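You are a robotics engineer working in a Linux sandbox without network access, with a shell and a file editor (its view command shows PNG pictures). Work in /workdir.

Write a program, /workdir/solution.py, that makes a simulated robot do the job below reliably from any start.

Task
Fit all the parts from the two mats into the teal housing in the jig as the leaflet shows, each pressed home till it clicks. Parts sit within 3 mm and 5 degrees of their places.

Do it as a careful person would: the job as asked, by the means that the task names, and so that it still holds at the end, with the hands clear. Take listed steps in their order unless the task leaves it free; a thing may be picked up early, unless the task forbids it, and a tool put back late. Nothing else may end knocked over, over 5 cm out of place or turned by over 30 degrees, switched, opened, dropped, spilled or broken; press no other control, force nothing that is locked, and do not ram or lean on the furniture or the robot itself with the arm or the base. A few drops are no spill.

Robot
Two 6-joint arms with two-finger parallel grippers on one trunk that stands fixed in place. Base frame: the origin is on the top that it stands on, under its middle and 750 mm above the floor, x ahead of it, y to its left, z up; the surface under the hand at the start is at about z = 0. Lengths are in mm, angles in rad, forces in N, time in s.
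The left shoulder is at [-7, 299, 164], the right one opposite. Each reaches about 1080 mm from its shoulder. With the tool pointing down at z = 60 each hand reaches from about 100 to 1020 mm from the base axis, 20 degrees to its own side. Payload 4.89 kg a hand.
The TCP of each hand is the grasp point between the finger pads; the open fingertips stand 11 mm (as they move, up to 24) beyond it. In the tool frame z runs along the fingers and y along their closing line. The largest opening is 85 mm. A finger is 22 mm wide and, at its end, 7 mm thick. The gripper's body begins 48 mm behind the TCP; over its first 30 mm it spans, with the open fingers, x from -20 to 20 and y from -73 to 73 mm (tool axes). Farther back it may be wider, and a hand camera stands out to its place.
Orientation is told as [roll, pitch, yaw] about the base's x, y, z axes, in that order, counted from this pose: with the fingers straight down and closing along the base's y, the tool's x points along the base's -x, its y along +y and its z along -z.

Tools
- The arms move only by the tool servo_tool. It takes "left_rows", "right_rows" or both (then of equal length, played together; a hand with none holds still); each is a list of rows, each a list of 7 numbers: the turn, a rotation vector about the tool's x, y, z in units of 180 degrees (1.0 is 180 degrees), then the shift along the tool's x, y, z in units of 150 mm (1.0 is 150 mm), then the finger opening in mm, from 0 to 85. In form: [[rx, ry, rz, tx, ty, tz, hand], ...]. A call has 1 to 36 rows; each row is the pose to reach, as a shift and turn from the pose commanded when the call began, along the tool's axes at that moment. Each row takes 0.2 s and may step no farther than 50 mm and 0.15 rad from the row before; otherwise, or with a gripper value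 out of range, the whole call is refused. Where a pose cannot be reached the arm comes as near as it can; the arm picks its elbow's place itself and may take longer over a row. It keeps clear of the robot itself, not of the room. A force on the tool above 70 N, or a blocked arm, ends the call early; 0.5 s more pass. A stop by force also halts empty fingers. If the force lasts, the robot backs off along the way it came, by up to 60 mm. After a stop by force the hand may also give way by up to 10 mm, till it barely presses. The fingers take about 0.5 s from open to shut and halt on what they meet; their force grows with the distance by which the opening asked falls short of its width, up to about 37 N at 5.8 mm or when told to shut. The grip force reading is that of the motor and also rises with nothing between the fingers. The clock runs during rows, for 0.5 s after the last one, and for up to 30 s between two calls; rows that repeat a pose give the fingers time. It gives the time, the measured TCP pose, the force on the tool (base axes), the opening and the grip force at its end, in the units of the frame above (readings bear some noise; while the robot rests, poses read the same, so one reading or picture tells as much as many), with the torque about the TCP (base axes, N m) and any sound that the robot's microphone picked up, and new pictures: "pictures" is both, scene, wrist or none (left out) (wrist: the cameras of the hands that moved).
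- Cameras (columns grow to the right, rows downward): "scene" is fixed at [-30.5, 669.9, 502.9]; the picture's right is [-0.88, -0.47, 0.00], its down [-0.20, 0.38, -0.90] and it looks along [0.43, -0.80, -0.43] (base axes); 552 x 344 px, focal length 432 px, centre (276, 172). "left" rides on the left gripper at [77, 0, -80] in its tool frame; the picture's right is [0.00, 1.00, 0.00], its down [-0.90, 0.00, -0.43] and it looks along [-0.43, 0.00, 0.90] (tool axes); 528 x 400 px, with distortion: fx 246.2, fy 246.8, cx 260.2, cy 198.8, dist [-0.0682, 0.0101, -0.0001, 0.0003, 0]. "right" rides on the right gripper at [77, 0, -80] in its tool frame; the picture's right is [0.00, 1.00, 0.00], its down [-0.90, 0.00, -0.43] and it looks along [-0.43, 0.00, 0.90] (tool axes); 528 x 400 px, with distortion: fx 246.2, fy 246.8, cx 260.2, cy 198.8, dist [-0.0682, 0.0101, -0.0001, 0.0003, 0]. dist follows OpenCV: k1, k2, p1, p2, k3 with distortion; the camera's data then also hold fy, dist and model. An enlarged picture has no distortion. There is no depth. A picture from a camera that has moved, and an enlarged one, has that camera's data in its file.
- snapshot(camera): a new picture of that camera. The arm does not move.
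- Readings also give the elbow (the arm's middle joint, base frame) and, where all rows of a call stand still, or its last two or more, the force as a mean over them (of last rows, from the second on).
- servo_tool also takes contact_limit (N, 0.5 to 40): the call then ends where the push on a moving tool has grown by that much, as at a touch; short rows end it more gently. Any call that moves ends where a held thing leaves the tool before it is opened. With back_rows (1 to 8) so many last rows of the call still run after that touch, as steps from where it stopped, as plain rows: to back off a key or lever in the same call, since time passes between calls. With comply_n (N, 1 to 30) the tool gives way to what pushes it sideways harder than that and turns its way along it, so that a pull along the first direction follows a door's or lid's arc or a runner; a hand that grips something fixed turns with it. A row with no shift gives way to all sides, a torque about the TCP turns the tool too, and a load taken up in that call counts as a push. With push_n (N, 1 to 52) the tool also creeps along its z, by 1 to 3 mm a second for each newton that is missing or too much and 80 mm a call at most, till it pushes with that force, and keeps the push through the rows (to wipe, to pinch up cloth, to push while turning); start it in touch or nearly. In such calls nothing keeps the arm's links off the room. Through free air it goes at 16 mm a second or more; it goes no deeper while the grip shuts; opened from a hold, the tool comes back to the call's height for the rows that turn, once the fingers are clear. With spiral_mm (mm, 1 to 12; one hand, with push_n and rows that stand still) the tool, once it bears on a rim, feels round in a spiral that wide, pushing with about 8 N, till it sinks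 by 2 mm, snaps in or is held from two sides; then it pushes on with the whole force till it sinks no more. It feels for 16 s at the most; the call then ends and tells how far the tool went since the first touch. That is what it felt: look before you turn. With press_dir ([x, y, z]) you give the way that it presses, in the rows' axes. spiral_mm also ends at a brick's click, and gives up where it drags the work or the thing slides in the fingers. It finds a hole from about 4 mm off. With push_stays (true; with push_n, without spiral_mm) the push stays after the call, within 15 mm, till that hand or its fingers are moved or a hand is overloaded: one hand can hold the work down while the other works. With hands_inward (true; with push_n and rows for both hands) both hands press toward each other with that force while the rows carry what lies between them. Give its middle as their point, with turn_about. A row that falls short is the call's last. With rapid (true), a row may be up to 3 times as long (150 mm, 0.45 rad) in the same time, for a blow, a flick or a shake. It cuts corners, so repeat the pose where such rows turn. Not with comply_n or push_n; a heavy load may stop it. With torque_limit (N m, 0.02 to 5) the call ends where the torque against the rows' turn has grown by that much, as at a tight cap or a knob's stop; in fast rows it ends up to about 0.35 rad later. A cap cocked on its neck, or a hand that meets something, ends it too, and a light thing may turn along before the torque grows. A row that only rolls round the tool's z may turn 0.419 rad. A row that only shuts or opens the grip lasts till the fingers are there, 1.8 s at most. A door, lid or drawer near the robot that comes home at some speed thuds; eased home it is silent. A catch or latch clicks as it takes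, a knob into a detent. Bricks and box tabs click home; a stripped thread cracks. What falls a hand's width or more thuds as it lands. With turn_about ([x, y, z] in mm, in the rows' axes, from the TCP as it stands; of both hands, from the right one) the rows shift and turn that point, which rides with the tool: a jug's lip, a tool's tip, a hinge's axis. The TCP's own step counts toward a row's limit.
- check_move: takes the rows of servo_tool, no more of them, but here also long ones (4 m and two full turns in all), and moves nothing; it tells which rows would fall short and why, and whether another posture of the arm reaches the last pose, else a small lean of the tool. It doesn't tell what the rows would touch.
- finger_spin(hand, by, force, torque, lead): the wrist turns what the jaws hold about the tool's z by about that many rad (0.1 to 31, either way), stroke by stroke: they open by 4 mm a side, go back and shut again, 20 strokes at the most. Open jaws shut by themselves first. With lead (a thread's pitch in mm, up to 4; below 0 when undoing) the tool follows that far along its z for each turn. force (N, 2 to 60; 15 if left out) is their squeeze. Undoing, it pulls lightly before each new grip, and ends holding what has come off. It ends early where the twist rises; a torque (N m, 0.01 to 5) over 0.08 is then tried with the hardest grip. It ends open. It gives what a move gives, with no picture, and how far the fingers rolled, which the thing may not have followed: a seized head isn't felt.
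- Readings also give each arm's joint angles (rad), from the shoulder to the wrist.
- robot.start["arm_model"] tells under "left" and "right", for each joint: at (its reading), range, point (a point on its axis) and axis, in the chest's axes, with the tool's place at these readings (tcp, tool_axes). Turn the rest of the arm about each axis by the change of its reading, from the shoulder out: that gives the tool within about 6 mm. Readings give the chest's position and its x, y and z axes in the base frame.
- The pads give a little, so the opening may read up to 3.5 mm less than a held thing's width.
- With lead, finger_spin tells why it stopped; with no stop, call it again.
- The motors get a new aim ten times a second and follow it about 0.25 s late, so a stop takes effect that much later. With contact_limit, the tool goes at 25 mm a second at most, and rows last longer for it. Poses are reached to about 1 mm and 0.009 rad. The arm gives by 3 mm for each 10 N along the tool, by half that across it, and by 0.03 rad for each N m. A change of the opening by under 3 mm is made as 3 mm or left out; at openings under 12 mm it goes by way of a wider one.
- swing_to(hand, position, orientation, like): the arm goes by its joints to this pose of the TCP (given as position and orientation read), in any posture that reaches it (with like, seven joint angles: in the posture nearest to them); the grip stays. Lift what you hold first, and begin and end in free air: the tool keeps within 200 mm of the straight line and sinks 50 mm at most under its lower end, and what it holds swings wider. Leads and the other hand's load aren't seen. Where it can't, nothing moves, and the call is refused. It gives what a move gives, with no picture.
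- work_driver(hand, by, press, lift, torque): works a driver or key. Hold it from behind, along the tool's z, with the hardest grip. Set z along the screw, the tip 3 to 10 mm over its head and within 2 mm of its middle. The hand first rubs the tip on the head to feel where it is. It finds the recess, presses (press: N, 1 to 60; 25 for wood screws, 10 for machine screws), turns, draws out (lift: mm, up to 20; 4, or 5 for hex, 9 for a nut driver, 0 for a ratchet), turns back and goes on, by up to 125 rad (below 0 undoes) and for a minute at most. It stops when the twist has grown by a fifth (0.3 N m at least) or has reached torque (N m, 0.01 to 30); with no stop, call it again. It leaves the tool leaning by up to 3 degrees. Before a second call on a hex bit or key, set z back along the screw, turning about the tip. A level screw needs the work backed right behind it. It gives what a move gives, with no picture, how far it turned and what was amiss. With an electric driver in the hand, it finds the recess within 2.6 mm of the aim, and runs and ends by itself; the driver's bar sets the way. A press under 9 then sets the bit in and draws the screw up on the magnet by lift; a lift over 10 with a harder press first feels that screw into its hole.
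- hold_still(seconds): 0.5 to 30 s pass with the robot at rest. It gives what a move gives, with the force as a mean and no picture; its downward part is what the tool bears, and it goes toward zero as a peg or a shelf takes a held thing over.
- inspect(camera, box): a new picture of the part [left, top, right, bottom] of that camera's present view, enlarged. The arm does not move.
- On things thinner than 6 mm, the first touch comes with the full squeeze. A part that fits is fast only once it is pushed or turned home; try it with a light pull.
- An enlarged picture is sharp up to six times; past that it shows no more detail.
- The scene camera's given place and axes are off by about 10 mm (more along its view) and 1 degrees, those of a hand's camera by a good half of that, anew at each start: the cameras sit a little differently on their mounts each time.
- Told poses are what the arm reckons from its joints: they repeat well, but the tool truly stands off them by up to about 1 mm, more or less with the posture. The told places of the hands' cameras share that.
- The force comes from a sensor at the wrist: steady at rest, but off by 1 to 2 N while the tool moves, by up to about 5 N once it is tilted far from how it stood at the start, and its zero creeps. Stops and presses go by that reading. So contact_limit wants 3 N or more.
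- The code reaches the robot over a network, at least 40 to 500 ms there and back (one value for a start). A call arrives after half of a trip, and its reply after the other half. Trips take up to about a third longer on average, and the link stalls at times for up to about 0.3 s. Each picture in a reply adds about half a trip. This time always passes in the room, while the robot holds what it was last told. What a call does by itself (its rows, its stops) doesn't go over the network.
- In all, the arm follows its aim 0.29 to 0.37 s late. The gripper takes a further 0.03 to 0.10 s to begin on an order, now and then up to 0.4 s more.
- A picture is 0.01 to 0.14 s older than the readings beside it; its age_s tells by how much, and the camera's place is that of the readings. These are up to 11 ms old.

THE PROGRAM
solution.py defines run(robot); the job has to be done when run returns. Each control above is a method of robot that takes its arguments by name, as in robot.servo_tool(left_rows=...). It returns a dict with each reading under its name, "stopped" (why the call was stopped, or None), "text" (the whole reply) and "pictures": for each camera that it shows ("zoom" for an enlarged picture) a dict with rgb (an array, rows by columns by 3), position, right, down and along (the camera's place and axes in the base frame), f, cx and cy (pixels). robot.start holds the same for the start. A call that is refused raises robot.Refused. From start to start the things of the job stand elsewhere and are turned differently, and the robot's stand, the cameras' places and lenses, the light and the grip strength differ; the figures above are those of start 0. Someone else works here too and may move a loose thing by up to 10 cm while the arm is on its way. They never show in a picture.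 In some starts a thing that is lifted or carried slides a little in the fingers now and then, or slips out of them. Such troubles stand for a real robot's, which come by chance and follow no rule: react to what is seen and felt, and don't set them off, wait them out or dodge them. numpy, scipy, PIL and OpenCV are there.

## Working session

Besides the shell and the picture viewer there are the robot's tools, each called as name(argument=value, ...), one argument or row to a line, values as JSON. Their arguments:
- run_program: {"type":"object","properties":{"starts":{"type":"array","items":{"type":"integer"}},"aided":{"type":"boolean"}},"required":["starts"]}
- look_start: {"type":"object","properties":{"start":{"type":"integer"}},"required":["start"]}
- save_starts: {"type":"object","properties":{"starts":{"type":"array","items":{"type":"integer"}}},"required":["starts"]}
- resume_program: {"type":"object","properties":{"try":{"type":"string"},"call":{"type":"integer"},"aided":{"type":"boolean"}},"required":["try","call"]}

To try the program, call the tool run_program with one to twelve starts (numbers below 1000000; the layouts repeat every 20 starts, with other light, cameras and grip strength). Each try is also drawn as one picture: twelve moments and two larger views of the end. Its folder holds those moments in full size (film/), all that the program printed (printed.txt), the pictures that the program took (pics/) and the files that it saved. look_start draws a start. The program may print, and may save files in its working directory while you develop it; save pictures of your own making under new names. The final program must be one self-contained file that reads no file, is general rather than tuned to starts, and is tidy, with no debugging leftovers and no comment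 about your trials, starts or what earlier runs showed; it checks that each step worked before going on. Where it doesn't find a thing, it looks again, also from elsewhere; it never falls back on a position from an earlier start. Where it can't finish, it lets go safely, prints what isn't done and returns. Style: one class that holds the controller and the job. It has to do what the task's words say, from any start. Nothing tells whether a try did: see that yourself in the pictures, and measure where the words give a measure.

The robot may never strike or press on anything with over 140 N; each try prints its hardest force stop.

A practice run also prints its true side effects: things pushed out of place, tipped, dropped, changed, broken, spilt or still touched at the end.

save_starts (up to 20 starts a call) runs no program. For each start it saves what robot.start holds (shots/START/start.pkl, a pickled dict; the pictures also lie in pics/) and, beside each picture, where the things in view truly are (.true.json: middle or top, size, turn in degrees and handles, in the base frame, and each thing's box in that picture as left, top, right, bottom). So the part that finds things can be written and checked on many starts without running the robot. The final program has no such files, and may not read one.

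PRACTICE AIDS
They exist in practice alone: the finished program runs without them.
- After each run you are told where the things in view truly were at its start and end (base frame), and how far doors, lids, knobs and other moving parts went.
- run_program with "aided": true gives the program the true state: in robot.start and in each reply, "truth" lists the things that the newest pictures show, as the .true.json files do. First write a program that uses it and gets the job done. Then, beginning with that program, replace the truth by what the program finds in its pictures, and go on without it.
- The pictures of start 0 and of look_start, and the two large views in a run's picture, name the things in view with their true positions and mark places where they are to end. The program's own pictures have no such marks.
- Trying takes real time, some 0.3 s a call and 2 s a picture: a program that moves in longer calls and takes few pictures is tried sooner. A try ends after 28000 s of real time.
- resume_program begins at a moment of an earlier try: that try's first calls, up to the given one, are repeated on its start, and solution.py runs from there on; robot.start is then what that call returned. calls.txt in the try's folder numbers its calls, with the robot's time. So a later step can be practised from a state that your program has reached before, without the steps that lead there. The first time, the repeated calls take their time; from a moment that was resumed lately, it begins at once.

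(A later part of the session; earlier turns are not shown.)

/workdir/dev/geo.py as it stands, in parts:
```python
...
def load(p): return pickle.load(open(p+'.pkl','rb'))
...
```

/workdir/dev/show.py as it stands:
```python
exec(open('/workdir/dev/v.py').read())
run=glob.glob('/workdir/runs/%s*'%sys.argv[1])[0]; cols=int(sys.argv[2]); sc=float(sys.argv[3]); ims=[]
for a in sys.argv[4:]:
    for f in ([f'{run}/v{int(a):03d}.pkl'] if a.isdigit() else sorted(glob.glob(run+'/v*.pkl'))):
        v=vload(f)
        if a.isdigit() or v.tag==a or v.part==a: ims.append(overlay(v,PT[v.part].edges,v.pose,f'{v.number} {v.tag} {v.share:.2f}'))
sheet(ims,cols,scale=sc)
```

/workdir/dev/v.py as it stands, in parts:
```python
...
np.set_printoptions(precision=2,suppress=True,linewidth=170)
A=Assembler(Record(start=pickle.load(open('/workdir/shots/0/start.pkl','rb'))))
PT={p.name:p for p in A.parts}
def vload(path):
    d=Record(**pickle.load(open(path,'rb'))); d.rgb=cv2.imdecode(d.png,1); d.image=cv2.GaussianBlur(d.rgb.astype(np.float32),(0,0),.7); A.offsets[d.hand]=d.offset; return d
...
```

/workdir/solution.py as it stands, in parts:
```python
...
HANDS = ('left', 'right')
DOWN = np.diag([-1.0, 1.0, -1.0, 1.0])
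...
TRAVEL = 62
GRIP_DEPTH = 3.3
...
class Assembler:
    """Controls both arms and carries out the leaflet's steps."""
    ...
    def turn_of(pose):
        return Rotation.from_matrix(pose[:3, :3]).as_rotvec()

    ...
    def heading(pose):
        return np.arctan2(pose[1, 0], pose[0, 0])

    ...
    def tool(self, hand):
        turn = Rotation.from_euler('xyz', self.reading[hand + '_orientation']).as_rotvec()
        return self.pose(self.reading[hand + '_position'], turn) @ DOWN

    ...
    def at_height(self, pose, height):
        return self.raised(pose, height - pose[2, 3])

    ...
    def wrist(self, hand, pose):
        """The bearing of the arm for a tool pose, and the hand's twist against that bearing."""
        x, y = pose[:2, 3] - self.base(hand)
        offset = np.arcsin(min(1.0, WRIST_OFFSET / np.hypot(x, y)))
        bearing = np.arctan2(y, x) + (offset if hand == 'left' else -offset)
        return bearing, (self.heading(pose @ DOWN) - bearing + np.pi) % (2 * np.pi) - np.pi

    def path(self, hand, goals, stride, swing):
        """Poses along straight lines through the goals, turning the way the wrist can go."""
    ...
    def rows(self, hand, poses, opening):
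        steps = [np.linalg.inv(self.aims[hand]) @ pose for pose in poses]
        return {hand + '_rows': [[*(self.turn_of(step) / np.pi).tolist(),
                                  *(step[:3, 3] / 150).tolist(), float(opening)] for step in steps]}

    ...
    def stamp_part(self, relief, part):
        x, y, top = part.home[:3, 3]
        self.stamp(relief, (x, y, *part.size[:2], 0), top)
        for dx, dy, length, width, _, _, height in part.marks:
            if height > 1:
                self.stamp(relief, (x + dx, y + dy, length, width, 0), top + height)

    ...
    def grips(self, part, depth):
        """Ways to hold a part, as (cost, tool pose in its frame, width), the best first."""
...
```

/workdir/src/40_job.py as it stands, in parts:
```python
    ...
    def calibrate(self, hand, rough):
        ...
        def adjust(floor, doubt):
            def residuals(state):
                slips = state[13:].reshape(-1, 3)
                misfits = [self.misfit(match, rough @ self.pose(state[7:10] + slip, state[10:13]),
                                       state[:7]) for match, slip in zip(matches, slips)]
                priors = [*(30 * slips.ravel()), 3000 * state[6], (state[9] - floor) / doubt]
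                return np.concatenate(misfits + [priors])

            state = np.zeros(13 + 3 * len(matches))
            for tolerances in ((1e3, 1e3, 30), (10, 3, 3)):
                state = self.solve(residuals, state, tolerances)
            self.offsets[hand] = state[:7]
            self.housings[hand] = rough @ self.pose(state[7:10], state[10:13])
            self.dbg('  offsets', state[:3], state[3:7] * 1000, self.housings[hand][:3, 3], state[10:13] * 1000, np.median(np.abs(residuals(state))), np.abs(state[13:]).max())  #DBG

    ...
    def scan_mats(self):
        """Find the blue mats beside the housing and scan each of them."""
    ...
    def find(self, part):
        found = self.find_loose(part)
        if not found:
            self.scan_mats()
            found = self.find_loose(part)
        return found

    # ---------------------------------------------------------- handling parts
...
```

```bash
cd /workdir && cut -c1-170 runs/013_start0/printed.txt | head -330
```

```text
jig 0.41 [321.   -63.95  12.  ] 0.00
housing 1.00 [318.47 -67.15  20.2 ] -0.01
  cal right 0 1.00 [319.28 -66.98  18.82]
  cal right 0 1.00 [314.83 -67.2   23.02]
  cal right 1 0.98 [304.94 -61.61  23.09]
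  cal right 1 1.00 [304.28 -61.75  22.85]
  cal right 0 1.00 [314.95 -66.5   22.76]
  cal right -1 1.00 [309.91 -77.    22.85]
  cal right -1 0.97 [309.34 -76.98  23.15]
  offsets [ -2.68 -11.3    7.04] [ 4.3   1.41 -8.69  1.08] [307.14 -69.37  11.43] [0.15 0.69 9.1 ] 0.25 0.16
    ! 36.4 stopped in row 11 (right hand): the force on the tool changed by as much as was asked; the {}
  touch stopped in row 11 (right hand): the force on the tool changed by as much as was asked; the commanded pose now lies on the row's line, as far along as the tool got
  offsets [ -2.68 -11.     6.48] [ 4.46  1.41 -8.69  0.66] [307.14 -69.37  12.1 ] [0.16 0.7  9.1 ] 0.25 0.27
  cal left 0 1.00 [303.7  -71.71   6.69]
  cal left 0 0.97 [303.66 -73.55   7.48]
  cal left 1 1.00 [310.55 -73.03   7.73]
  cal left 1 1.00 [310.85 -72.74   7.53]
  cal left 0 1.00 [303.77 -73.68   7.47]
  cal left -1 1.00 [303.26 -67.16   7.18]
  cal left -1 1.00 [303.09 -66.83   7.81]
  offsets [ 1.9  -1.14 -5.46] [ 2.86  7.36 -1.03  1.08] [306.9  -69.97  11.77] [1.11 0.97 6.87] 0.26 0.35
    ! 72.7 stopped in row 17 (left hand): the force on the tool changed by as much as was asked; the  {}
  touch stopped in row 17 (left hand): the force on the tool changed by as much as was asked; the commanded pose now lies on the row's line, as far along as the tool got 
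  offsets [ 1.9  -1.17 -5.43] [ 2.8   7.37 -1.03  1.22] [306.9  -69.97  11.7 ] [1.09 0.97 6.87] 0.26 0.35
mat [271.12 163.73   3.  ]
mat [ 298.75 -299.71    3.  ]
== charging board 91.00
  peaks [(0.69, array([ 198., -236.]), np.float64(0.06)), (0.39, array([182., 212.]), np.float64(0.0)), (0.37, array([ 389., -233.]), np.float64(0.0)), (0.34, array([182.
  look #27 0.95 [ 197.63 -236.21   14.79] deg[ 1.  -1.4  2.7]
  peaks [(0.69, array([ 198., -236.]), np.float64(0.06)), (0.39, array([182., 212.]), np.float64(0.0)), (0.37, array([ 389., -233.]), np.float64(0.0)), (0.34, array([182.
  look #28 0.91 [ 197.59 -236.17   14.86] deg[ 1.3 -1.7  2.8]
RESULT charging board False
== mainboard 112.00
  peaks [(0.63, array([ 388., -228.]), np.float64(0.06)), (0.37, array([ 388., -236.]), np.float64(-3.09)), (0.28, array([250., 103.]), np.float64(0.0)), (0.27, array([25
  look #29 0.97 [ 387.52 -227.98   14.95] deg[ 0.  -0.   2.6]
  again #30 0.98 [ 387.62 -227.88   15.02] deg[-0.1 -0.1  2.5]
  both [ 387.59 -227.96   15.1 ] 11.60 [-2.15 -0.35 44.38] 0.97 grasp [ 0.   0.  20.3] 26.00
   settle 2 [-0.29  0.35 -0.1 ]
  grip 25.90 21.00 [0.2, 0.6, 1.3]
  inhand #31 0.92 [-0.5  -0.57 -0.79] deg[ 1.  -0.1  0.2]
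  lower 7.44 None
   settle 2 [-0.25  0.03 -0.07]
  release [-0.24  0.02  7.37] deg[0.1 0.3 0.2] [0.3, 0.8, 1.1]
  look #32 1.00 [352.9  -79.91  17.35] deg[-0.2  0.4  5. ]
  lies [-0.27  0.38  1.78] deg[-0.2  0.3  4.9]
  housing moved [ 0.04  0.33 -0.  ] deg[0.  0.  0.1]
  poke [ 0.   0.  23.6] 0.00
   settle 0 [0.33 0.08 0.13]
      [ 0.11 -0.01 -2.73] [0.4 0.4 0.5] 
      [-0.09 -0.22 -2.13] [-0.3  0.   3.5] 
      [-0.09 -0.32 -2.03] [-1.8 -1.   9.2] 
      [-0.09 -0.42 -1.93] [-1.9 -1.3 12. ] 
      [-0.09 -0.62 -1.83] [-2.4 -1.9 14.9] 
      [ 0.02 -0.82 -1.43] [-4.1 -2.5 20.6] 
      [ 0.02 -0.82 -1.33] [-4.7 -3.  23. ] 
      [ 0.02 -0.82 -1.23] [-4.  -2.5 27.8] 
      [-0.08 -0.92 -1.23] [-6.6 -4.  31.4] 
  look #33 1.00 [353.57 -79.81  17.39] deg[-0.1  0.4  4.9]
  lies [0.4  0.47 1.83] deg[-0.1  0.3  4.8]
  housing moved [ 0.59  0.45 -0.  ] deg[ 0.  0. -0.]
RESULT mainboard False
== wide-angle camera 169.30
  peaks [(0.77, array([362., 142.]), np.float64(0.0)), (0.55, array([ 390., -295.]), np.float64(1.63)), (0.52, array([363.,  86.]), np.float64(-1.63)), (0.51, array([ 385
  look #34 0.94 [360.91 141.24  17.21] deg[-0.1 -1.7 -0.7]
  again #35 0.87 [360.87 141.3   17.34] deg[-1.6 -0.4 -0.6]
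  both [360.9  141.25  17.28] 10.98 [-23.66   1.91 -12.69] 0.87 grasp [ 0.    0.   20.75] 14.00
   settle 2 [ 0.05  0.2  -0.23]
  grip 13.90 21.70 [-0.2, 0.0, 0.4]
  inhand #36 0.74 [-0.8   1.63  0.09] deg[-2.3 -0.4  0.5]
  lower 2.13 None
   settle 2 [ 0.02  0.18 -0.06]
  release [0.01 0.19 2.07] deg[-0.1 -0.2 -0.2] [-0.6, 0.1, 0.7]
  look #37 0.99 [352.99 -46.57  19.46] deg[ 0.6 -0.4 -0.4]
  lies [ 0.08 -0.59  1.48] deg[ 0.5 -0.4 -0.4]
  housing moved [-0.17 -0.29  0.  ] deg[ 0. -0.  0.]
  poke [ 0.   0.  23.6] 0.00
   settle 0 [-0.28 -0.22  0.02]
      [ 0.01 -0.03 -2.52] [-0.6 -0.5  0. ] 
      [-0.19 -0.03 -1.12] [-0.5 -0.3  1.9] 
      [-0.19 -0.03 -0.92] [-1.3  0.4  5.3] 
      [-0.39  0.17 -0.82] [-1.5  0.7  7.6] 
      [-0.49  0.27 -0.62] [-2.3  1.8 10.4] 
      [-0.29  0.17  0.38] [-2.5  2.5 13.1] snap
  look #38 0.99 [353.23 -46.59  18.28] deg[ 0.6 -0.4 -0.3]
  lies [ 0.32 -0.61  0.3 ] deg[ 0.5 -0.4 -0.3]
  housing moved [0.2 0.2 0. ] deg[ 0.  0. -0.]
RESULT wide-angle camera True
== main camera 222.90
  peaks [(0.82, array([362.,  88.]), np.float64(0.0)), (0.57, array([ 387., -296.]), np.float64(0.0)), (0.56, array([362., 143.]), np.float64(-1.52)), (0.54, array([ 386.
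  look #39 0.99 [360.43  87.27  18.36] deg[ 0.6  0.  -0.7]
  again #40 0.99 [360.5   87.35  18.45] deg[ 0.   0.  -0.7]
  both [360.44  87.31  18.57] 11.37 [  7.08   1.15 -13.4 ] 0.95 grasp [ 0.    0.   20.65] 18.00
   settle 1 [0.16 0.08 0.38]
  grip 11.50 0.40 [-1.7, -1.1, 8.0]
    ! 241.3 stopped in row 3 (left hand): the held thing left the tool; the commanded pose is now the  {}
  peaks [(0.82, array([362.,  88.]), np.float64(0.0)), (0.57, array([ 387., -296.]), np.float64(0.0)), (0.56, array([362., 143.]), np.float64(-1.52)), (0.54, array([ 386.
  look #41 1.00 [360.13  88.69  17.99] deg[ 0.1 -0.7  0.1]
  again #42 0.98 [360.14  88.61  18.28] deg[0.  0.1 0.1]
  both [360.11  88.68  18.24] 11.04 [ -3.13 -16.6    2.49] 0.83 grasp [ 0.    0.   20.65] 18.00
   settle 1 [0.16 0.02 0.11]
  grip 18.00 21.20 [-0.4, -0.3, 0.1]
  inhand #43 0.79 [-0.   -0.77  0.44] deg[-0.5 -0.9  0.1]
  lower 5.20 None
   settle 0 [ 0.05  0.23 -0.08]
  release [0.04 0.25 5.12] deg[-0.2  0.  -0.1] [-0.6, 0.0, 0.3]
  look #44 1.00 [374.15 -46.53  20.23] deg[ 0.6  0.5 -0.2]
  lies [ 0.24 -0.54  1.37] deg[ 0.5  0.4 -0.2]
  housing moved [ 0.86 -0.03 -0.  ] deg[-0.   0.  -0.2]
  poke [ 0.   0.  23.6] 0.00
   settle 0 [-0.16  0.28 -0.26]
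      [ 0.23  0.12 -2.44] [-0.1 -0.4  0.3] 
      [-0.27 -0.48 -1.24] [-1.1  0.9  2.5] 
      [-0.37 -0.48 -1.14] [-1.3  0.5  5.3] 
      [-0.47 -0.48 -1.04] [-2.   1.2  7.9] 
      [-0.47 -0.38 -0.84] [-3.3  3.  12.8] 
      [-0.47 -0.48 -0.74] [-1.4  4.5 15.3] 
      [-0.57 -0.18 -0.54] [-2.3  5.7 20.3] 
      [-0.27  0.01  0.16] [-4.   6.3 21. ] snap
  look #45 1.00 [374.5  -46.84  19.12] deg[1.  0.5 0.2]
  lies [ 0.59 -0.85  0.26] deg[0.9 0.4 0.2]
  housing moved [-0.37  0.24  0.  ] deg[ 0.  -0.  -0.1]
RESULT main camera True
== earpiece 284.30
  peaks [(0.82, array([362., 194.]), np.float64(0.0)), (0.66, array([179.,  88.]), np.float64(0.0)), (0.59, array([ 194., -252.]), np.float64(-1.51)), (0.58, array([ 205.
  look #46 1.00 [361.64 193.18  16.05] deg[ 0.  -0.4 -0.7]
  again #47 0.97 [361.4  193.27  16.19] deg[ 0.1  2.1 -0.5]
  both [361.63 193.18  16.12] 11.12 [ 15.92  -3.07 -10.49] 0.38 grasp [ 0.    0.   20.72] 10.00
   settle 0 [ 0.15  0.22 -0.13]
  grip 10.00 22.60 [-0.5, -0.6, 0.5]
  inhand #48 0.72 [-0.61  1.29  0.02] deg[ 2.1  4.7 -0.4]
  lower 7.80 None
   settle 0 [-0.15  0.19 -0.01]
  release [-0.17  0.2   7.78] deg[-0.1 -0.1  0.1] [0.1, -0.6, 0.6]
  look #49 0.98 [379.31 -69.54  18.61] deg[ 0.9 -0.9  0.3]
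  lies [ 0.41 -0.55  1.98] deg[ 0.8 -1.   0.3]
  housing moved [ 0.36  0.42 -0.  ] deg[-0.  -0.  -0.1]
  poke [-2.   -3.53 25.8 ] 0.30
   settle 0 [-0.19 -0.11 -0.14]
      [-0.97 -0.03 -2.29] [-0.5 -0.5 -0.1] 
      [-0.24 -0.23 -0.95] [-0.4 -1.1  1.6] 
      [-0.15 -0.23 -0.66] [-0.8 -0.9  4.6] 
      [-0.09 -0.13 -0.47] [-1.2 -1.2  7.1] 
      [ 0.08 -0.13  0.42] [-2.1 -0.2  7.4] snap
  look #50 1.00 [379.14 -69.4   17.41] deg[-1.  -2.4  0.3]
  lies [ 0.23 -0.41  0.78] deg[-1.1 -2.5  0.3]
  housing moved [ 0.23  0.52 -0.  ] deg[-0.   0.  -0.1]
RESULT earpiece True
== selfie camera 322.60
  peaks [(0.68, array([363., 242.]), np.float64(0.0)), (0.67, array([ 315., -311.]), np.float64(0.0)), (0.67, array([291., 245.]), np.float64(-3.14)), (0.62, array([ 301.
  look #51 1.00 [361.95 240.96  15.83] deg[ 1.  -0.4 -0.7]
  again #52 0.89 [361.72 241.04  16.11] deg[-0.1 -1.5 -0.7]
  both [361.94 240.98  15.78] 10.78 [ 11.07 -25.77 -11.43] 0.88 grasp [-6.    0.   20.76] 11.00
   settle 1 [ 0.   -0.06 -0.34]
  grip 11.20 21.10 [-0.7, -0.2, 0.1]
  inhand #53 0.74 [ 0.04 -0.83  1.22] deg[-0.7 -5.6  1.3]
  lower 5.89 None
   settle 2 [-0.22  0.13  0.18]
  release [-0.23  0.13  6.08] deg[-0.  -0.1 -0.1] [-0.7, -0.5, 0.0]
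  look #54 1.00 [378.63 -87.08  18.09] deg[-0.3  0.6 -2.2]
  lies [ 0.23 -0.59  1.47] deg[-0.4  0.5 -2.2]
  housing moved [ 0.61 -0.65 -0.  ] deg[0. 0. 0.]
  poke [-0.36  0.   26.04] 0.45
   settle 1 [ 0.09 -0.17 -0.27]
      [-1.28  0.12 -2.11] [ 0.1 -0.9 -1.1] 
      [-0.71  0.22 -0.93] [-0.5 -1.1  1.5] 
      [-0.54  0.12 -0.8 ] [-0.2 -0.7  4.7] 
      [-0.32  0.02 -0.57] [-0.5 -0.5  6.9] 
      [ 0.21 -0.08  0.06] [-0.4  0.4  8.9] snap
  look #55 1.00 [378.45 -87.01  17.16] deg[ 0.4  0.5 -2.1]
  lies [ 0.06 -0.53  0.55] deg[ 0.3  0.4 -2.1]
  housing moved [ 0.25 -0.1  -0.  ] deg[ 0.   0.  -0.1]
RESULT selfie camera True
== headphone socket 369.40
  peaks [(0.87, array([285., 245.]), np.float64(0.0)), (0.73, array([179.,  89.]), np.float64(1.57)), (0.71, array([ 209., -327.]), np.float64(1.57)), (0.61, array([ 302.
  look #56 1.00 [283.96 243.89  15.98] deg[ 0.9  0.5 -0.7]
  again #57 0.90 [284.17 243.9   16.17] deg[-0.4 -0.7 -0.7]
  both [283.89 243.91  16.75] 11.75 [ -5.6    5.2  -12.43] 0.94 grasp [ 0.    0.   20.63] 8.00
   settle 2 [-0.01  0.29  0.22]
  grip 7.90 29.50 [-0.3, -0.5, 0.1]
  inhand #58 0.62 [-0.05 -0.49 -0.01] deg[-1.7  2.2 -0.4]
  lower 7.58 None
   settle 6 [-0.36  0.1   0.06]
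  release [-0.36  0.1   7.64] deg[0.1 0.  0. ] [-0.5, -0.7, 0.0]
  look #59 1.00 [376.63 -99.97  17.44] deg[-0.2  0.4  0.8]
  lies [ 0.23 -0.98  0.84] deg[-0.3  0.4  0.8]
  housing moved [ 0.48 -0.07  0.  ] deg[-0. -0.  0.]
  poke [ 0.    3.53 25.8 ] 0.30
   settle 1 [-0.19  0.03 -0.22]
      [ 0.57 -0.22 -2.23] [-0.7 -0.3  0.2] 
      [ 0.46 -0.22 -1.22] [-1.2  0.3  3.6] 
      [ 0.31 -0.22 -1.05] [-1.6  0.8  5.9] 
      [ 0.25 -0.12 -0.86] [-1.5  1.5  8.3] 
      [-0.08  0.08  0.19] [-3.4  3.1 11.6] snap
  look #60 1.00 [376.92 -99.5   16.78] deg[ 1.  -0.8  0.8]
  lies [ 0.52 -0.51  0.18] deg[ 1.  -0.8  0.9]
  housing moved [ 0.49 -0.46  0.  ] deg[ 0.  0. -0.]
RESULT headphone socket True
== buzzer 423.80
  peaks [(0.79, array([177., 146.]), np.float64(0.0)), (0.61, array([ 298., -311.]), np.float64(1.63)), (0.6, array([ 304., -312.]), np.float64(1.63)), (0.59, array([364.
  look #61 0.98 [177.03 145.52  15.54] deg[ 0.9 -0.8 -0.7]
  again #62 0.83 [177.01 145.14  15.45] deg[-2.  -0.3 -0.6]
  both [177.04 145.6   16.21] 11.61 [-40.73  -6.55 -11.53] 0.76 grasp [ 0.    0.   20.72] 10.00
   settle 2 [ 0.42 -0.1  -0.03]
  grip 10.00 21.70 [-0.7, -0.9, 0.4]
  inhand #63 0.61 [-0.41  1.06 -0.1 ] deg[0.7 0.5 0.2]
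  lower 1.90 None
   settle 2 [0.01 0.14 0.21]
  release [0.   0.13 2.12] deg[ 0.1 -0.1  0. ] [0.4, 1.5, 0.3]
  look #64 1.00 [253.84 -45.48  17.58] deg[ 0.7 -0.4 -0.6]
  lies [-0.07 -0.52  1.2 ] deg[ 0.6 -0.5 -0.6]
  housing moved [ 0.3  -0.16  0.  ] deg[0. 0. 0.]
  poke [ 0.   0.  23.6] 0.00
   settle 1 [-0.35 -0.31 -0.28]
      [-0.31 -0.03 -2.42] [-0.1 -0.8  0.2] 
      [-0.32 -0.03 -1.12] [ 0.2 -0.9  1.5] 
      [-0.42 -0.03 -0.82] [-0.7 -0.3  5.2] 
      [-0.62  0.27 -0.72] [-1.   0.1  7.9] 
      [-0.72  0.27  0.48] [-1.7  0.8 10.9] snap
  look #65 0.98 [253.95 -45.02  16.46] deg[ 0.8 -1.1 -0.7]
  lies [ 0.04 -0.06  0.08] deg[ 0.8 -1.2 -0.7]
  housing moved [-0.21 -0.02 -0.  ] deg[-0.  -0.  -0.1]
RESULT buzzer True
== loudspeaker 468.30
  peaks [(0.85, array([176.,  90.]), np.float64(0.0)), (0.58, array([ 205., -246.]), np.float64(0.0)), (0.57, array([363.,  88.]), np.float64(-3.14)), (0.55, array([ 192.
  look #66 1.00 [176.7   89.41  16.24] deg[-0.8  0.4 -0.6]
  again #67 0.96 [176.49  89.47  16.28] deg[ 0.6  1.  -0.7]
  both [176.55  89.39  16.15] 11.15 [  3.29  19.55 -11.86] 0.72 grasp [ 0.   0.  20.7] 16.00
   settle 1 [ 0.05 -0.24  0.15]
  grip 16.10 22.30 [-0.4, -0.7, 2.8]
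  inhand #68 0.71 [-0.74  1.75  0.1 ] deg[ 1.4  4.  -0.4]
  lower 8.16 None
   settle 2 [ 0.19  0.16 -0.35]
  release [0.17 0.16 7.81] deg[ 0.1 -0.2  0. ] [-0.3, -1.1, 0.4]
  look #69 0.91 [238.07 -47.91  18.42] deg[-0.4 -1.5  0. ]
  lies [ 0.17 -0.45  1.63] deg[-0.5 -1.5  0.1]
  housing moved [ 0.24 -0.16 -0.  ] deg[-0.  0. -0.]
  poke [ 0.   0.  23.6] 0.00
   settle 0 [ 0.24 -0.43  0.01]
      [-0.12  0.17 -2.61] [-0.5 -0.5  0.5] 
      [-0.52  0.07 -1.21] [-0.1 -0.4  2.4] 
      [-0.52  0.07 -1.01] [-0.8 -0.1  5.9] 
      [-0.32  0.07 -0.91] [ 0.4 -1.   8.2] 
      [-0.32  0.27 -0.01] [-1.6  1.4 11.3] snap
  look #70 1.00 [238.   -47.44  17.71] deg[ 2.1 -2.  -0. ]
  lies [0.09 0.01 0.92] deg[ 2.  -2.1 -0. ]
  housing moved [ 0.14 -0.42  0.  ] deg[ 0.   0.  -0.1]
RESULT loudspeaker True
== aerial 509.80
  peaks [(0.73, array([ 306., -312.]), np.float64(0.07)), (0.53, array([ 311., -311.]), np.float64(0.07)), (0.29, array([180.,  88.]), np.float64(1.51)), (0.29, array([24
  look #71 1.00 [ 304.9  -311.55   14.45] deg[ 0.2 -0.3  2.6]
  again #72 0.96 [ 305.04 -311.61   14.55] deg[ 1.4 -0.3  2.5]
  both [ 305.01 -311.54   14.36] 11.36 [19.92 -2.16 43.99] 0.95 grasp [ 0.    4.   19.77] 33.00
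   settle 0 [-0.13  0.2   0.17]
  grip 33.10 21.10 [0.5, 0.9, 0.9]
  inhand #73 0.67 [-0.3  -0.58  0.11] deg[0.6 6.  0.7]
  lower 7.01 None
   settle 4 [ 0.15 -0.1   0.28]
  release [ 0.15 -0.11  7.28] deg[ 0.2  0.2 -0.1] [0.2, 0.4, 0.5]
  look #74 1.00 [279.95 -97.14  16.59] deg[-0.9 -0.2 -1.5]
  lies [0.25 0.04 1.47] deg[-0.9 -0.3 -1.6]
  housing moved [0.02 0.09 0.  ] deg[ 0.  -0.  -0.2]
  poke [ 0.   0.  23.6] 0.00
   settle 0 [ 0.17  0.11 -0.01]
      [-0.08  0.08 -2.49] [0.5 0.1 0.6] 
      [-0.28 -0.02 -1.49] [0.2 0.  3.2] 
      [-0.28 -0.02 -1.39] [ 0.3 -0.7  6.1] 
      [-0.48  0.18 -1.29] [-0.5 -0.8  9.2] 
      [-0.48  0.18 -1.09] [ 0.7 -0.9 13.8] 
      [-0.48  0.28 -0.99] [-0.2 -0.9 17. ] 
      [-0.39  0.48  0.41] [-3.2 -3.1 21. ] snap
  look #75 1.00 [279.97 -97.03  15.23] deg[ 0.3 -0.3 -1.3]
  lies [0.27 0.15 0.12] deg[ 0.3 -0.3 -1.4]
  housing moved [ 0.39  0.05 -0.  ] deg[ 0.   0.  -0.2]
RESULT aerial True
== side key 569.30
  peaks [(0.77, array([ 303., -263.]), np.float64(0.06)), (0.43, array([ 295., -267.]), np.float64(-3.08)), (0.38, array([245., 104.]), np.float64(1.54)), (0.37, array([2
  look #76 1.00 [ 303.05 -263.57   14.38] deg[ 0.3 -0.8  2.5]
  again #77 0.86 [ 302.82 -263.56   14.73] deg[-0.6  0.2  2.7]
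  both [ 302.87 -263.59   14.87] 11.87 [-18.72  -0.53  44.33] 0.80 grasp [ 0.    4.   19.66] 34.00
   settle 1 [-0.19  0.34 -0.23]
  grip 34.00 21.10 [0.6, 0.6, 1.0]
  inhand #78 0.72 [-0.32 -0.8   0.28] deg[0.1 4.3 0.1]
  lower 6.39 None
   settle 5 [ 0.14 -0.15  0.03]
  release [ 0.12 -0.17  6.4 ] deg[ 0.3  0.1 -0.3] [0.8, 0.5, 0.4]
  look #79 0.96 [318.45 -96.9   16.55] deg[-0.8  0.   1. ]
  lies [0.25 0.2  1.46] deg[-0.8 -0.   0.9]
  housing moved [0.08 0.17 0.  ] deg[-0.  -0.  -0.2]
  poke [ 0.   0.  23.6] 0.00
   settle 0 [ 0.3   0.13 -0.09]
      [-0.58  0.   -1.71] [0.6 0.6 0.4] 
      [-0.58  0.   -1.41] [1.  0.7 3. ] 
      [-0.68  0.   -1.21] [0.1 0.  6.3] 
      [-0.68  0.4  -1.11] [-1.5 -0.8 11.7] 
      [-0.78  0.4  -0.91] [ 0.  -0.4 13.8] 
      [-0.38  0.2  -0.01] [-0.4 -1.  14.3] snap
  look #80 0.97 [318.25 -97.14  15.07] deg[ 3.5 -0.2  1. ]
  lies [ 0.05 -0.04 -0.02] deg[ 3.5 -0.2  0.9]
  housing moved [ 0.24 -0.07 -0.  ] deg[-0.   0.   0.1]
RESULT side key True
== shield can 625.00
  peaks [(0.78, array([ 393., -349.]), np.float64(0.0)), (0.65, array([ 389., -232.]), np.float64(0.0)), (0.54, array([177.,  88.]), np.float64(1.62)), (0.53, array([362.
  look #81 1.00 [ 393.01 -349.68   12.84] deg[ 0.5 -2.   2.7]
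  again #82 1.00 [ 392.86 -349.93   14.11] deg[0.1 0.5 2.7]
  both [ 392.82 -349.85   14.13] 11.33 [ 1.51  1.21 44.8 ] 0.57 grasp [ 0.   0.  20.8] 12.00
   settle 2 [0.36 0.05 0.27]
  grip 12.00 24.60 [0.6, 0.4, 0.4]
  inhand #83 0.77 [0.2  0.4  0.25] deg[-3.8  0.1 -1. ]
  lower 2.13 None
   settle 2 [0.08 0.2  0.24]
  release [0.08 0.2  2.38] deg[-0.1 -0.1 -0.2] [0.1, 0.9, 1.0]
  look #84 1.00 [353.28 -84.62  19.7 ] deg[ 0.6 -2.3  1.5]
  lies [0.1  0.17 1.34] deg[ 0.6 -2.3  1.4]
  housing moved [-0.04 -0.42  0.  ] deg[ 0.  -0.   0.1]
  poke [ 0.   0.  23.6] 0.00
   settle 0 [0.22 0.33 0.03]
      [-0.31  0.29 -2.24] [0.7 0.6 2.3] 
      [-0.41  0.29 -1.94] [0.3 0.2 6. ] 
      [-0.31  0.29 -1.84] [1.4 0.8 8.4] 
      [-0.51  0.49 -1.74] [-0.8 -0.5 10.4] 
      [-0.51  0.29 -0.64] [ 0.8 -0.6 11.9] snap
  look #85 1.00 [352.91 -85.03  19.87] deg[-0.1  1.1  1.5]
  lies [-0.27 -0.25  1.5 ] deg[-0.1  1.1  1.4]
  housing moved [ 0.06 -0.44  0.  ] deg[ 0.  -0.   0.1]
RESULT shield can True
== card reader 668.20
  peaks [(0.78, array([ 391., -296.]), np.float64(0.0)), (0.59, array([363.,  87.]), np.float64(-3.14)), (0.54, array([362., 142.]), np.float64(1.57)), (0.53, array([ 389
  look #86 0.94 [ 390.4  -296.01   14.32] deg[0.5 0.6 2.5]
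  again #87 0.94 [ 390.59 -295.96   14.25] deg[0.  0.2 2.6]
  both [ 390.37 -296.     14.53] 11.53 [-0.83  5.51 44.03] 0.94 grasp [-2.    0.   20.68] 17.00
```

View /workdir/runs/013_start0/film.png

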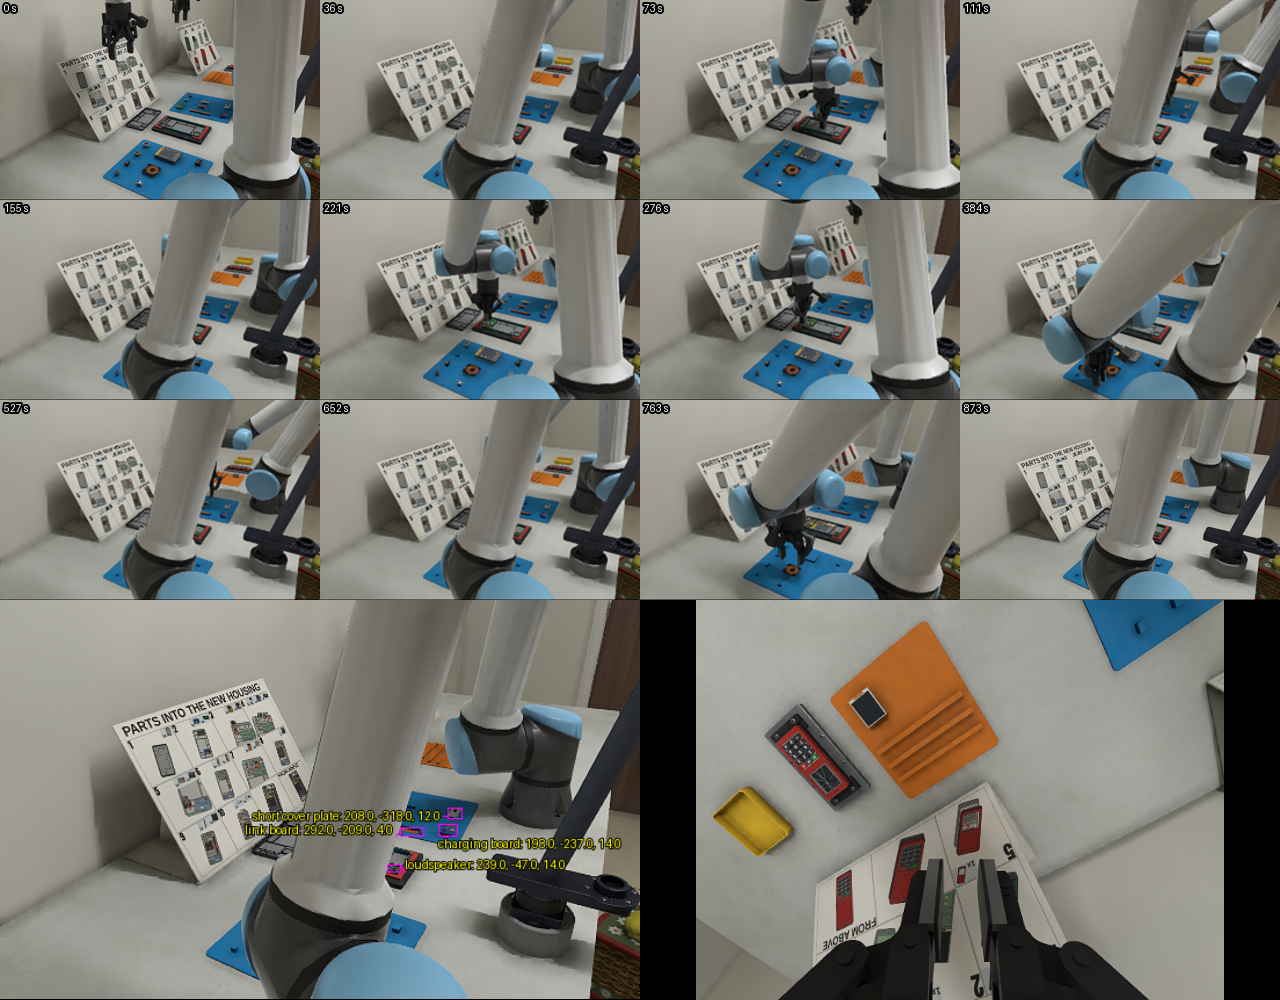

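```bash
cd /workdir && cut -c1-170 runs/013_start0/printed.txt | sed -n '331,400p'; python3 dev/show.py 013 4 0.6 29 30 31 32 33 36 39 40 43 101 102 103
```

```text
   settle 0 [ 0.27 -0.11  0.09]
  grip 16.80 21.20 [0.6, 0.6, 0.3]
  inhand #88 0.73 [0.32 0.1  0.13] deg[ 0.4 -1.9  0.1]
  lower 4.08 None
   settle 3 [0.24 0.06 0.16]
  release [0.24 0.06 4.23] deg[-0.   0.  -0.1] [0.7, -0.3, 1.7]
  look #89 0.94 [353.18 -68.47  21.19] deg[1.1 0.9 0.1]
  lies [ 0.03 -0.18  2.62] deg[ 1.1  0.9 -0.1]
  housing moved [0. 0. 0.] deg[ 0. -0. -0.]
  poke [ 0.   0.  23.6] 0.00
   settle 1 [ 0.16 -0.02  0.03]
      [-0.14  0.09 -2.53] [0.7 0.5 1.9] 
      [-0.24  0.09 -2.23] [0.5 0.6 4.1] 
      [-0.34  0.19 -0.73] [-0.1 -0.2  6.2] snap
  look #90 0.94 [352.83 -68.59  19.63] deg[0.4 0.1 0.1]
  lies [-0.32 -0.31  1.07] deg[ 0.4  0.1 -0.1]
  housing moved [0. 0. 0.] deg[ 0. -0. -0.]
RESULT card reader True
== battery 710.10
  peaks [(0.74, array([273.,  98.]), np.float64(0.0)), (0.48, array([274., 104.]), np.float64(0.0)), (0.28, array([ 313., -247.]), np.float64(1.6)), (0.27, array([ 251., 
  look #91 0.91 [272.47  98.17  16.07] deg[ 0.2 -1.  -0.6]
  again #92 0.98 [272.28  98.32  16.36] deg[ 0.1 -0.2 -0.7]
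  both [272.31  98.2   16.17] 10.57 [  0.73  -3.24 -11.48] 0.86 grasp [-0.   -4.   11.62] 73.00
   settle 0 [ 0.14 -0.32  0.11]
  grip 72.80 20.70 [-1.3, -0.5, 1.2]
  inhand #93 0.90 [-0.72  1.89 -0.01] deg[ 0.1 -0.1  0.1]
  lower 4.96 None
   settle 0 [0.13 0.15 0.27]
  release [0.12 0.16 5.24] deg[ 0.  -0.1  0. ] [-0.5, -0.5, 0.0]
  look #94 1.00 [299.73 -61.58  18.13] deg[ 0.2 -0.6 -0.5]
  lies [0.33 0.39 0.82] deg[ 0.1 -0.6 -0.5]
  housing moved [ 0.29 -0.79  0.  ] deg[-0.  -0.  -0.5]
  poke [ 0.   0.  23.6] 0.00
   settle 0 [ 0.32 -0.08 -0.02]
      [-0.    0.37 -2.98] [-0.7 -0.4  0.7] 
      [-0.1   0.17 -1.18] [-0.3 -0.5  1. ] 
      [-0.2   0.17 -1.08] [-0.7 -0.4  3.3] 
      [-0.3   0.27 -0.88] [-1.7  0.4  8.3] 
      [-0.4   0.37 -0.78] [-1.1 -1.1  9.9] 
      [-0.4   0.47 -0.68] [-2.   0.  15.1] 
      [-0.7   0.17  0.32] [-2.4  0.3 15.8] snap
  look #95 1.00 [299.45 -61.76  16.87] deg[ 0.2 -0.4 -0.4]
  lies [ 0.05  0.21 -0.45] deg[ 0.1 -0.5 -0.4]
  housing moved [-0.37 -0.15  0.  ] deg[ 0.   0.  -0.3]
RESULT battery True
== charging coil 755.20
  peaks [(0.79, array([284., 183.]), np.float64(0.0)), (0.57, array([279., 183.]), np.float64(-3.14)), (0.36, array([ 397., -232.]), np.float64(-3.09)), (0.35, array([ 39
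  look #96 0.91 [283.55 182.08  11.91] deg[ 0.5  0.4 -0.7]
  again #97 0.91 [283.26 181.97  12.14] deg[ 0.5 -0.2 -0.8]
  both [283.35 182.13  12.61] 11.11 [ 23.72   6.86 -14.52] 0.74 grasp [ 0.    0.   18.31] 44.00
   settle 3 [ 0.09 -0.29 -0.02]
  grip 43.90 21.50 [-0.7, -0.5, 0.5]
  inhand #98 0.75 [-0.75  1.41 -0.03] deg[ 0.4  1.1 -0.2]
  lower 3.29 None
   settle 0 [ 0.13 -0.13  0.25]
  release [ 0.15 -0.12  3.54] deg[-0.   0.2 -0.3] [-0.2, -0.7, 0.4]
  look #99 0.87 [301.73 -61.77  19.52] deg[0.9 0.9 0.2]
  lies [0.33 0.2  0.71] deg[0.8 0.8 0.2]
  housing moved [-0.  0.  0.] deg[-0. -0.  0.]
  poke [ 0.   0.  23.6] 0.00
   settle 0 [ 0.19 -0.16 -0.21]
      [-0.1  -0.13 -2.39] [-0.3 -0.6  0.1] 
      [-0.1   0.07 -0.99] [-0.3 -0.8  2.5] 
      [-0.2   0.07 -0.79] [-0.4  0.1  6.2] 
      [-0.4   0.27 -0.59] [-0.8  0.1  8.5] 
      [-0.3  -0.03  0.51] [-0.8 -0.8  8. ] snap
  look #100 0.87 [301.85 -62.09  18.29] deg[0.6 0.5 0.2]
  lies [ 0.44 -0.12 -0.53] deg[0.5 0.5 0.2]
  housing moved [-0.  0.  0.] deg[-0. -0.  0.]
RESULT charging coil True
```

View /workdir/dev/a.png

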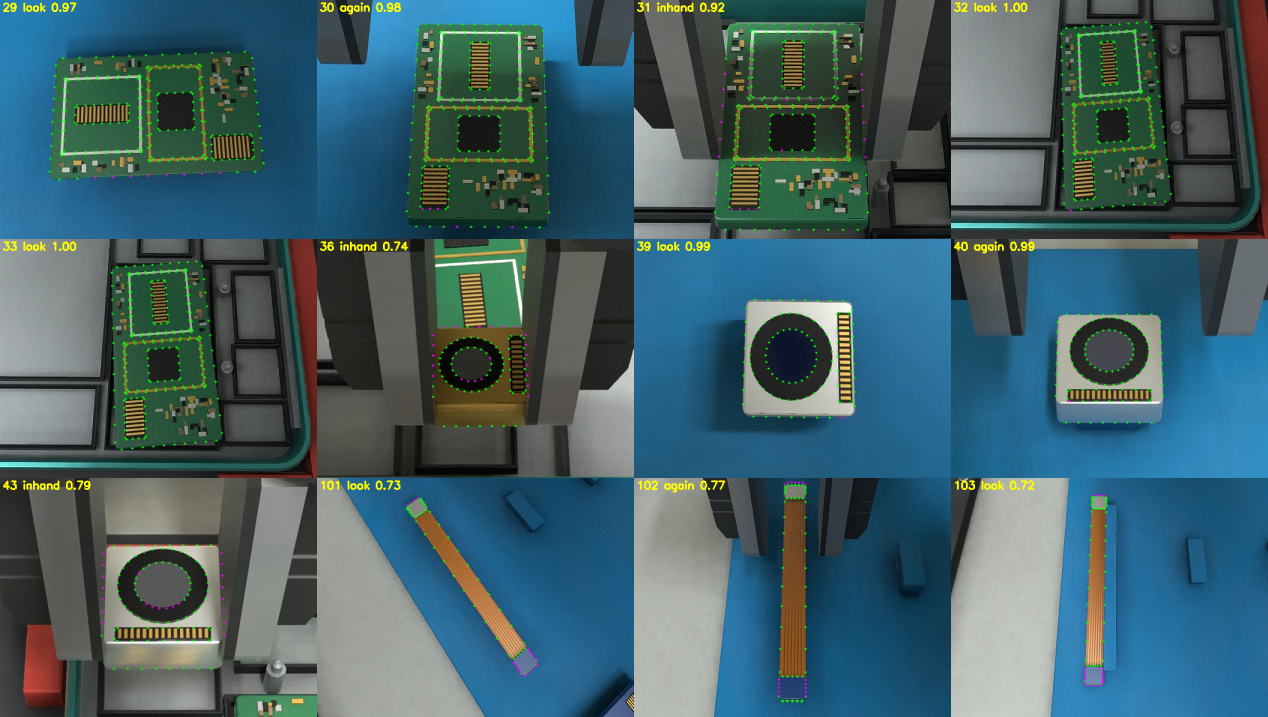

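```bash
cd /workdir && grep -n "check_move" runs/013_start0/calls.txt | sed -n '20,50p' | cut -c1-260; head -5 runs/013_start0/calls.txt | cut -c1-300; ls runs/013_start0 | head -20
```

```text
62:62 77.4 s check_move
69:69 86.8 s check_move
72:72 89.8 s check_move
78:78 98.1 s check_move
81:81 101.1 s check_move
82:82 101.2 s check_move
83:83 101.4 s check_move
84:84 101.6 s check_move
85:85 101.8 s check_move
86:86 102.0 s check_move
87:87 102.2 s check_move
88:88 102.3 s check_move
89:89 102.5 s check_move
90:90 102.7 s check_move
91:91 102.9 s check_move
92:92 103.1 s check_move
93:93 103.2 s check_move
94:94 103.4 s check_move
95:95 103.6 s check_move
96:96 103.8 s check_move
97:97 104.0 s check_move
98:98 104.2 s check_move
99:99 104.3 s check_move
100:100 104.5 s check_move
101:101 104.7 s check_move
102:102 104.9 s check_move
103:103 105.1 s check_move
104:104 105.2 s check_move
105:105 105.4 s check_move
106:106 105.6 s check_move
107:107 105.8 s check_move
1 3.9 s servo_tool
2 4.0 s check_move
3 6.6 s servo_tool
4 6.8 s inspect
5 7.8 s check_move
calls.txt
film
film.png
pics
printed.txt
scan021.pkl
scan026.pkl
solution.py
v027.pkl
v028.pkl
v029.pkl
v030.pkl
v031.pkl
v032.pkl
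v033.pkl
v034.pkl
v035.pkl
v036.pkl
v037.pkl
v038.pkl
```

```bash
cd /workdir && cat > src/80_debug.py <<'EOF'

    dbg_pictures = 0

    def dbg(self, *items):
        out = []
        with np.printoptions(precision=2, suppress=True):
            for x in items:
                if isinstance(x, np.ndarray) and x.shape == (4, 4):
                    x = '%s deg%s' % (x[:3, 3].round(2), np.degrees(self.turn_of(x)).round(1))
                elif isinstance(x, (float, np.floating)):
                    x = '%.2f' % x
                out.append(str(x))
        print(*out)

    def dbg_move(self, hand, piece):
        r = self.reading
        extra = {k: v for k, v in r.items() if not k.startswith(('left', 'right', 'chest')) and k not in ('text', 'clock', 'stopped', 'pictures', 'truth')}
        if r['stopped'] or (extra and extra != {'heard': 'snap'}):
            print('    !', 'c%d' % self.robot.calls, (r['stopped'] or '')[:90], {k[:40]: str(v)[:90] for k, v in extra.items() if not k.startswith('stopped')})

    def dbg_scan(self, view):
        import pickle
        pickle.dump(Record(**{**vars(view), 'image': view.image.astype(np.uint8), 'offset': self.offsets[view.hand]}), open('scan%03d.pkl' % self.dbg_pictures, 'wb'))

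    def dbg_state(self):
        import pickle
        pickle.dump(dict(start=self.robot.start, offsets=self.offsets, housings=self.housings), open('state.pkl', 'wb'))

    def dbg_look(self, tag, part, view, pose, share, expected=None):
        import pickle
        self.dbg(tag, '#%d c%d' % (view.number, self.robot.calls), share, pose if expected is None else np.linalg.inv(expected) @ pose)
        d = {k: v for k, v in vars(view).items() if k not in ('image', 'rgb')}
        pickle.dump(dict(d, png=cv2.imencode('.png', view.rgb)[1], offset=self.offsets[view.hand], part=part.name, pose=pose, tag=tag.strip(), share=share, expected=expected, housing=self.housings.get(view.hand)), open('v%03d.pkl' % view.number, 'wb'))


class Counted:
    def __init__(self, robot, start=None, calls=0):
        self.real, self.start, self.calls, self.Refused = robot, start or robot.start, calls, robot.Refused

    def __getattr__(self, name):
        self.calls += 1
        return getattr(self.real, name)


def restore(robot, run, call, fitted, active=None):
    import pickle, glob
    run = glob.glob('/workdir/runs/%s*' % run)[0]
    state = pickle.load(open(run + '/state.pkl', 'rb'))
    self = Assembler(Counted(robot, state['start'], call))
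    self.reading = robot.start
    self.aims = {hand: self.tool(hand) for hand in HANDS}
    self.openings = {hand: min(85.0, self.reading[hand + '_opening']) for hand in HANDS}
    self.offsets, self.housings, self.active = state['offsets'], state['housings'], active
    for f in sorted(glob.glob(run + '/scan*.pkl'))[:2]:
        view = pickle.load(open(f, 'rb'))
        view.image = view.image.astype(np.float32)
        self.scans.append(view)
    for part in self.parts[:fitted]:
        self.fitted.append(part.name)
        self.stamp_part(self.relief, part)
    return self, {part.name: part for part in self.parts}
EOF
cat > src/90_tail.py <<'EOF'


def run(robot):
    robot = Counted(robot)  #DBG
    Assembler(robot).run()
EOF
cat > dev/build.sh <<'EOF'
#!/bin/bash
cd /workdir
if [ "$1" = final ]; then
  cat $(ls src/[0-9]*.py | grep -v debug) | grep -v '#DBG' > solution.py
elif [ -n "$1" ]; then
  cat src/[0-8]*.py "$1" > solution.py
else
  cat src/[0-9]*.py > solution.py
fi
python3 -m py_compile solution.py && wc -l solution.py
EOF
python3 - <<'EOF'
import re
s=open('src/40_job.py').read()
s=s.replace("        self.scan_mats()\n        for part in self.parts:\n            self.dbg('==', part.name, self.reading['clock'])  #DBG","        self.scan_mats()\n        self.dbg_state()  #DBG\n        for part in self.parts:\n            self.dbg('==', part.name, self.reading['clock'], 'c%d' % self.robot.calls)  #DBG")
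open('src/40_job.py','w').write(s)
exec(open('dev/v.py').read())
st=dict(start=pickle.load(open('shots/0/start.pkl','rb')),offsets={},housings={})
for n in (29,34):
    v=vload('runs/013_start0/v%03d.pkl'%n); st['offsets'][v.hand]=v.offset; st['housings'][v.hand]=v.housing
pickle.dump(st,open('runs/013_start0/state.pkl','wb'))
EOF
grep -n inspect runs/013_start0/calls.txt | awk '{print $1}' | cut -d: -f1 | tr '\n' ' '; ls runs/013_start0/pics | sed -n '50,70p'
cat > dev/e1.py <<'EOF'

def run(robot):
    self, P = restore(robot, '013', 80, 0, 'right')
    part = P['charging board']
    pose = self.pose((197.6, -236.2, 14.8), (0, 0, 0.047))
    hand = 'right'
    home = self.housings[hand] @ part.home
    seen = set()
    for cost, grasp, width in self.grips(part, GRIP_DEPTH):
        q = round(self.heading(grasp @ DOWN), 1)
        if q in seen: continue
        seen.add(q)
        above = self.at_height(pose @ grasp, TRAVEL)
        goals = (above, pose @ grasp, above, self.at_height(home @ grasp, TRAVEL), home @ grasp)
        poses = self.path(hand, goals, 400, 1.2)
        print(q, cost, [(p[:3, 3].round().tolist(), round(self.wrist(hand, p)[1], 2)) for p in poses])
        try:
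            print(robot.check_move(**self.rows(hand, poses, 85))['text'])
        except robot.Refused as e:
            print('REFUSED', e)
EOF
dev/build.sh dev/e1.py
```

```text
4 7 10 13 16 19 22 25 28 35 38 41 44 47 50 53 60 64 65 66 67 71 74 75 76 77 80 111 142 145 154 162 178 182 185 194 202 215 218 221 231 234 242 248 263 266 269 276 282 294 297 300 308 316 329 332 335 344 356 369 372 375 384 392 405 408 411 419 427 439 443 446 453 463 477 480 483 491 502 515 518 521 530 538 550 553 556 563 572 583 587 590 597 603 617 620 623 633 639 651 655 658 668 671 677 708 740 771 085_zoom.png
088_zoom.json
088_zoom.png
089_zoom.json
089_zoom.png
090_zoom.json
090_zoom.png
092_zoom.json
092_zoom.png
096_zoom.json
096_zoom.png
129_zoom.json
129_zoom.png
161_zoom.json
161_zoom.png
165_zoom.json
165_zoom.png
176_zoom.json
176_zoom.png
185_zoom.json
185_zoom.png
1008 solution.py
```

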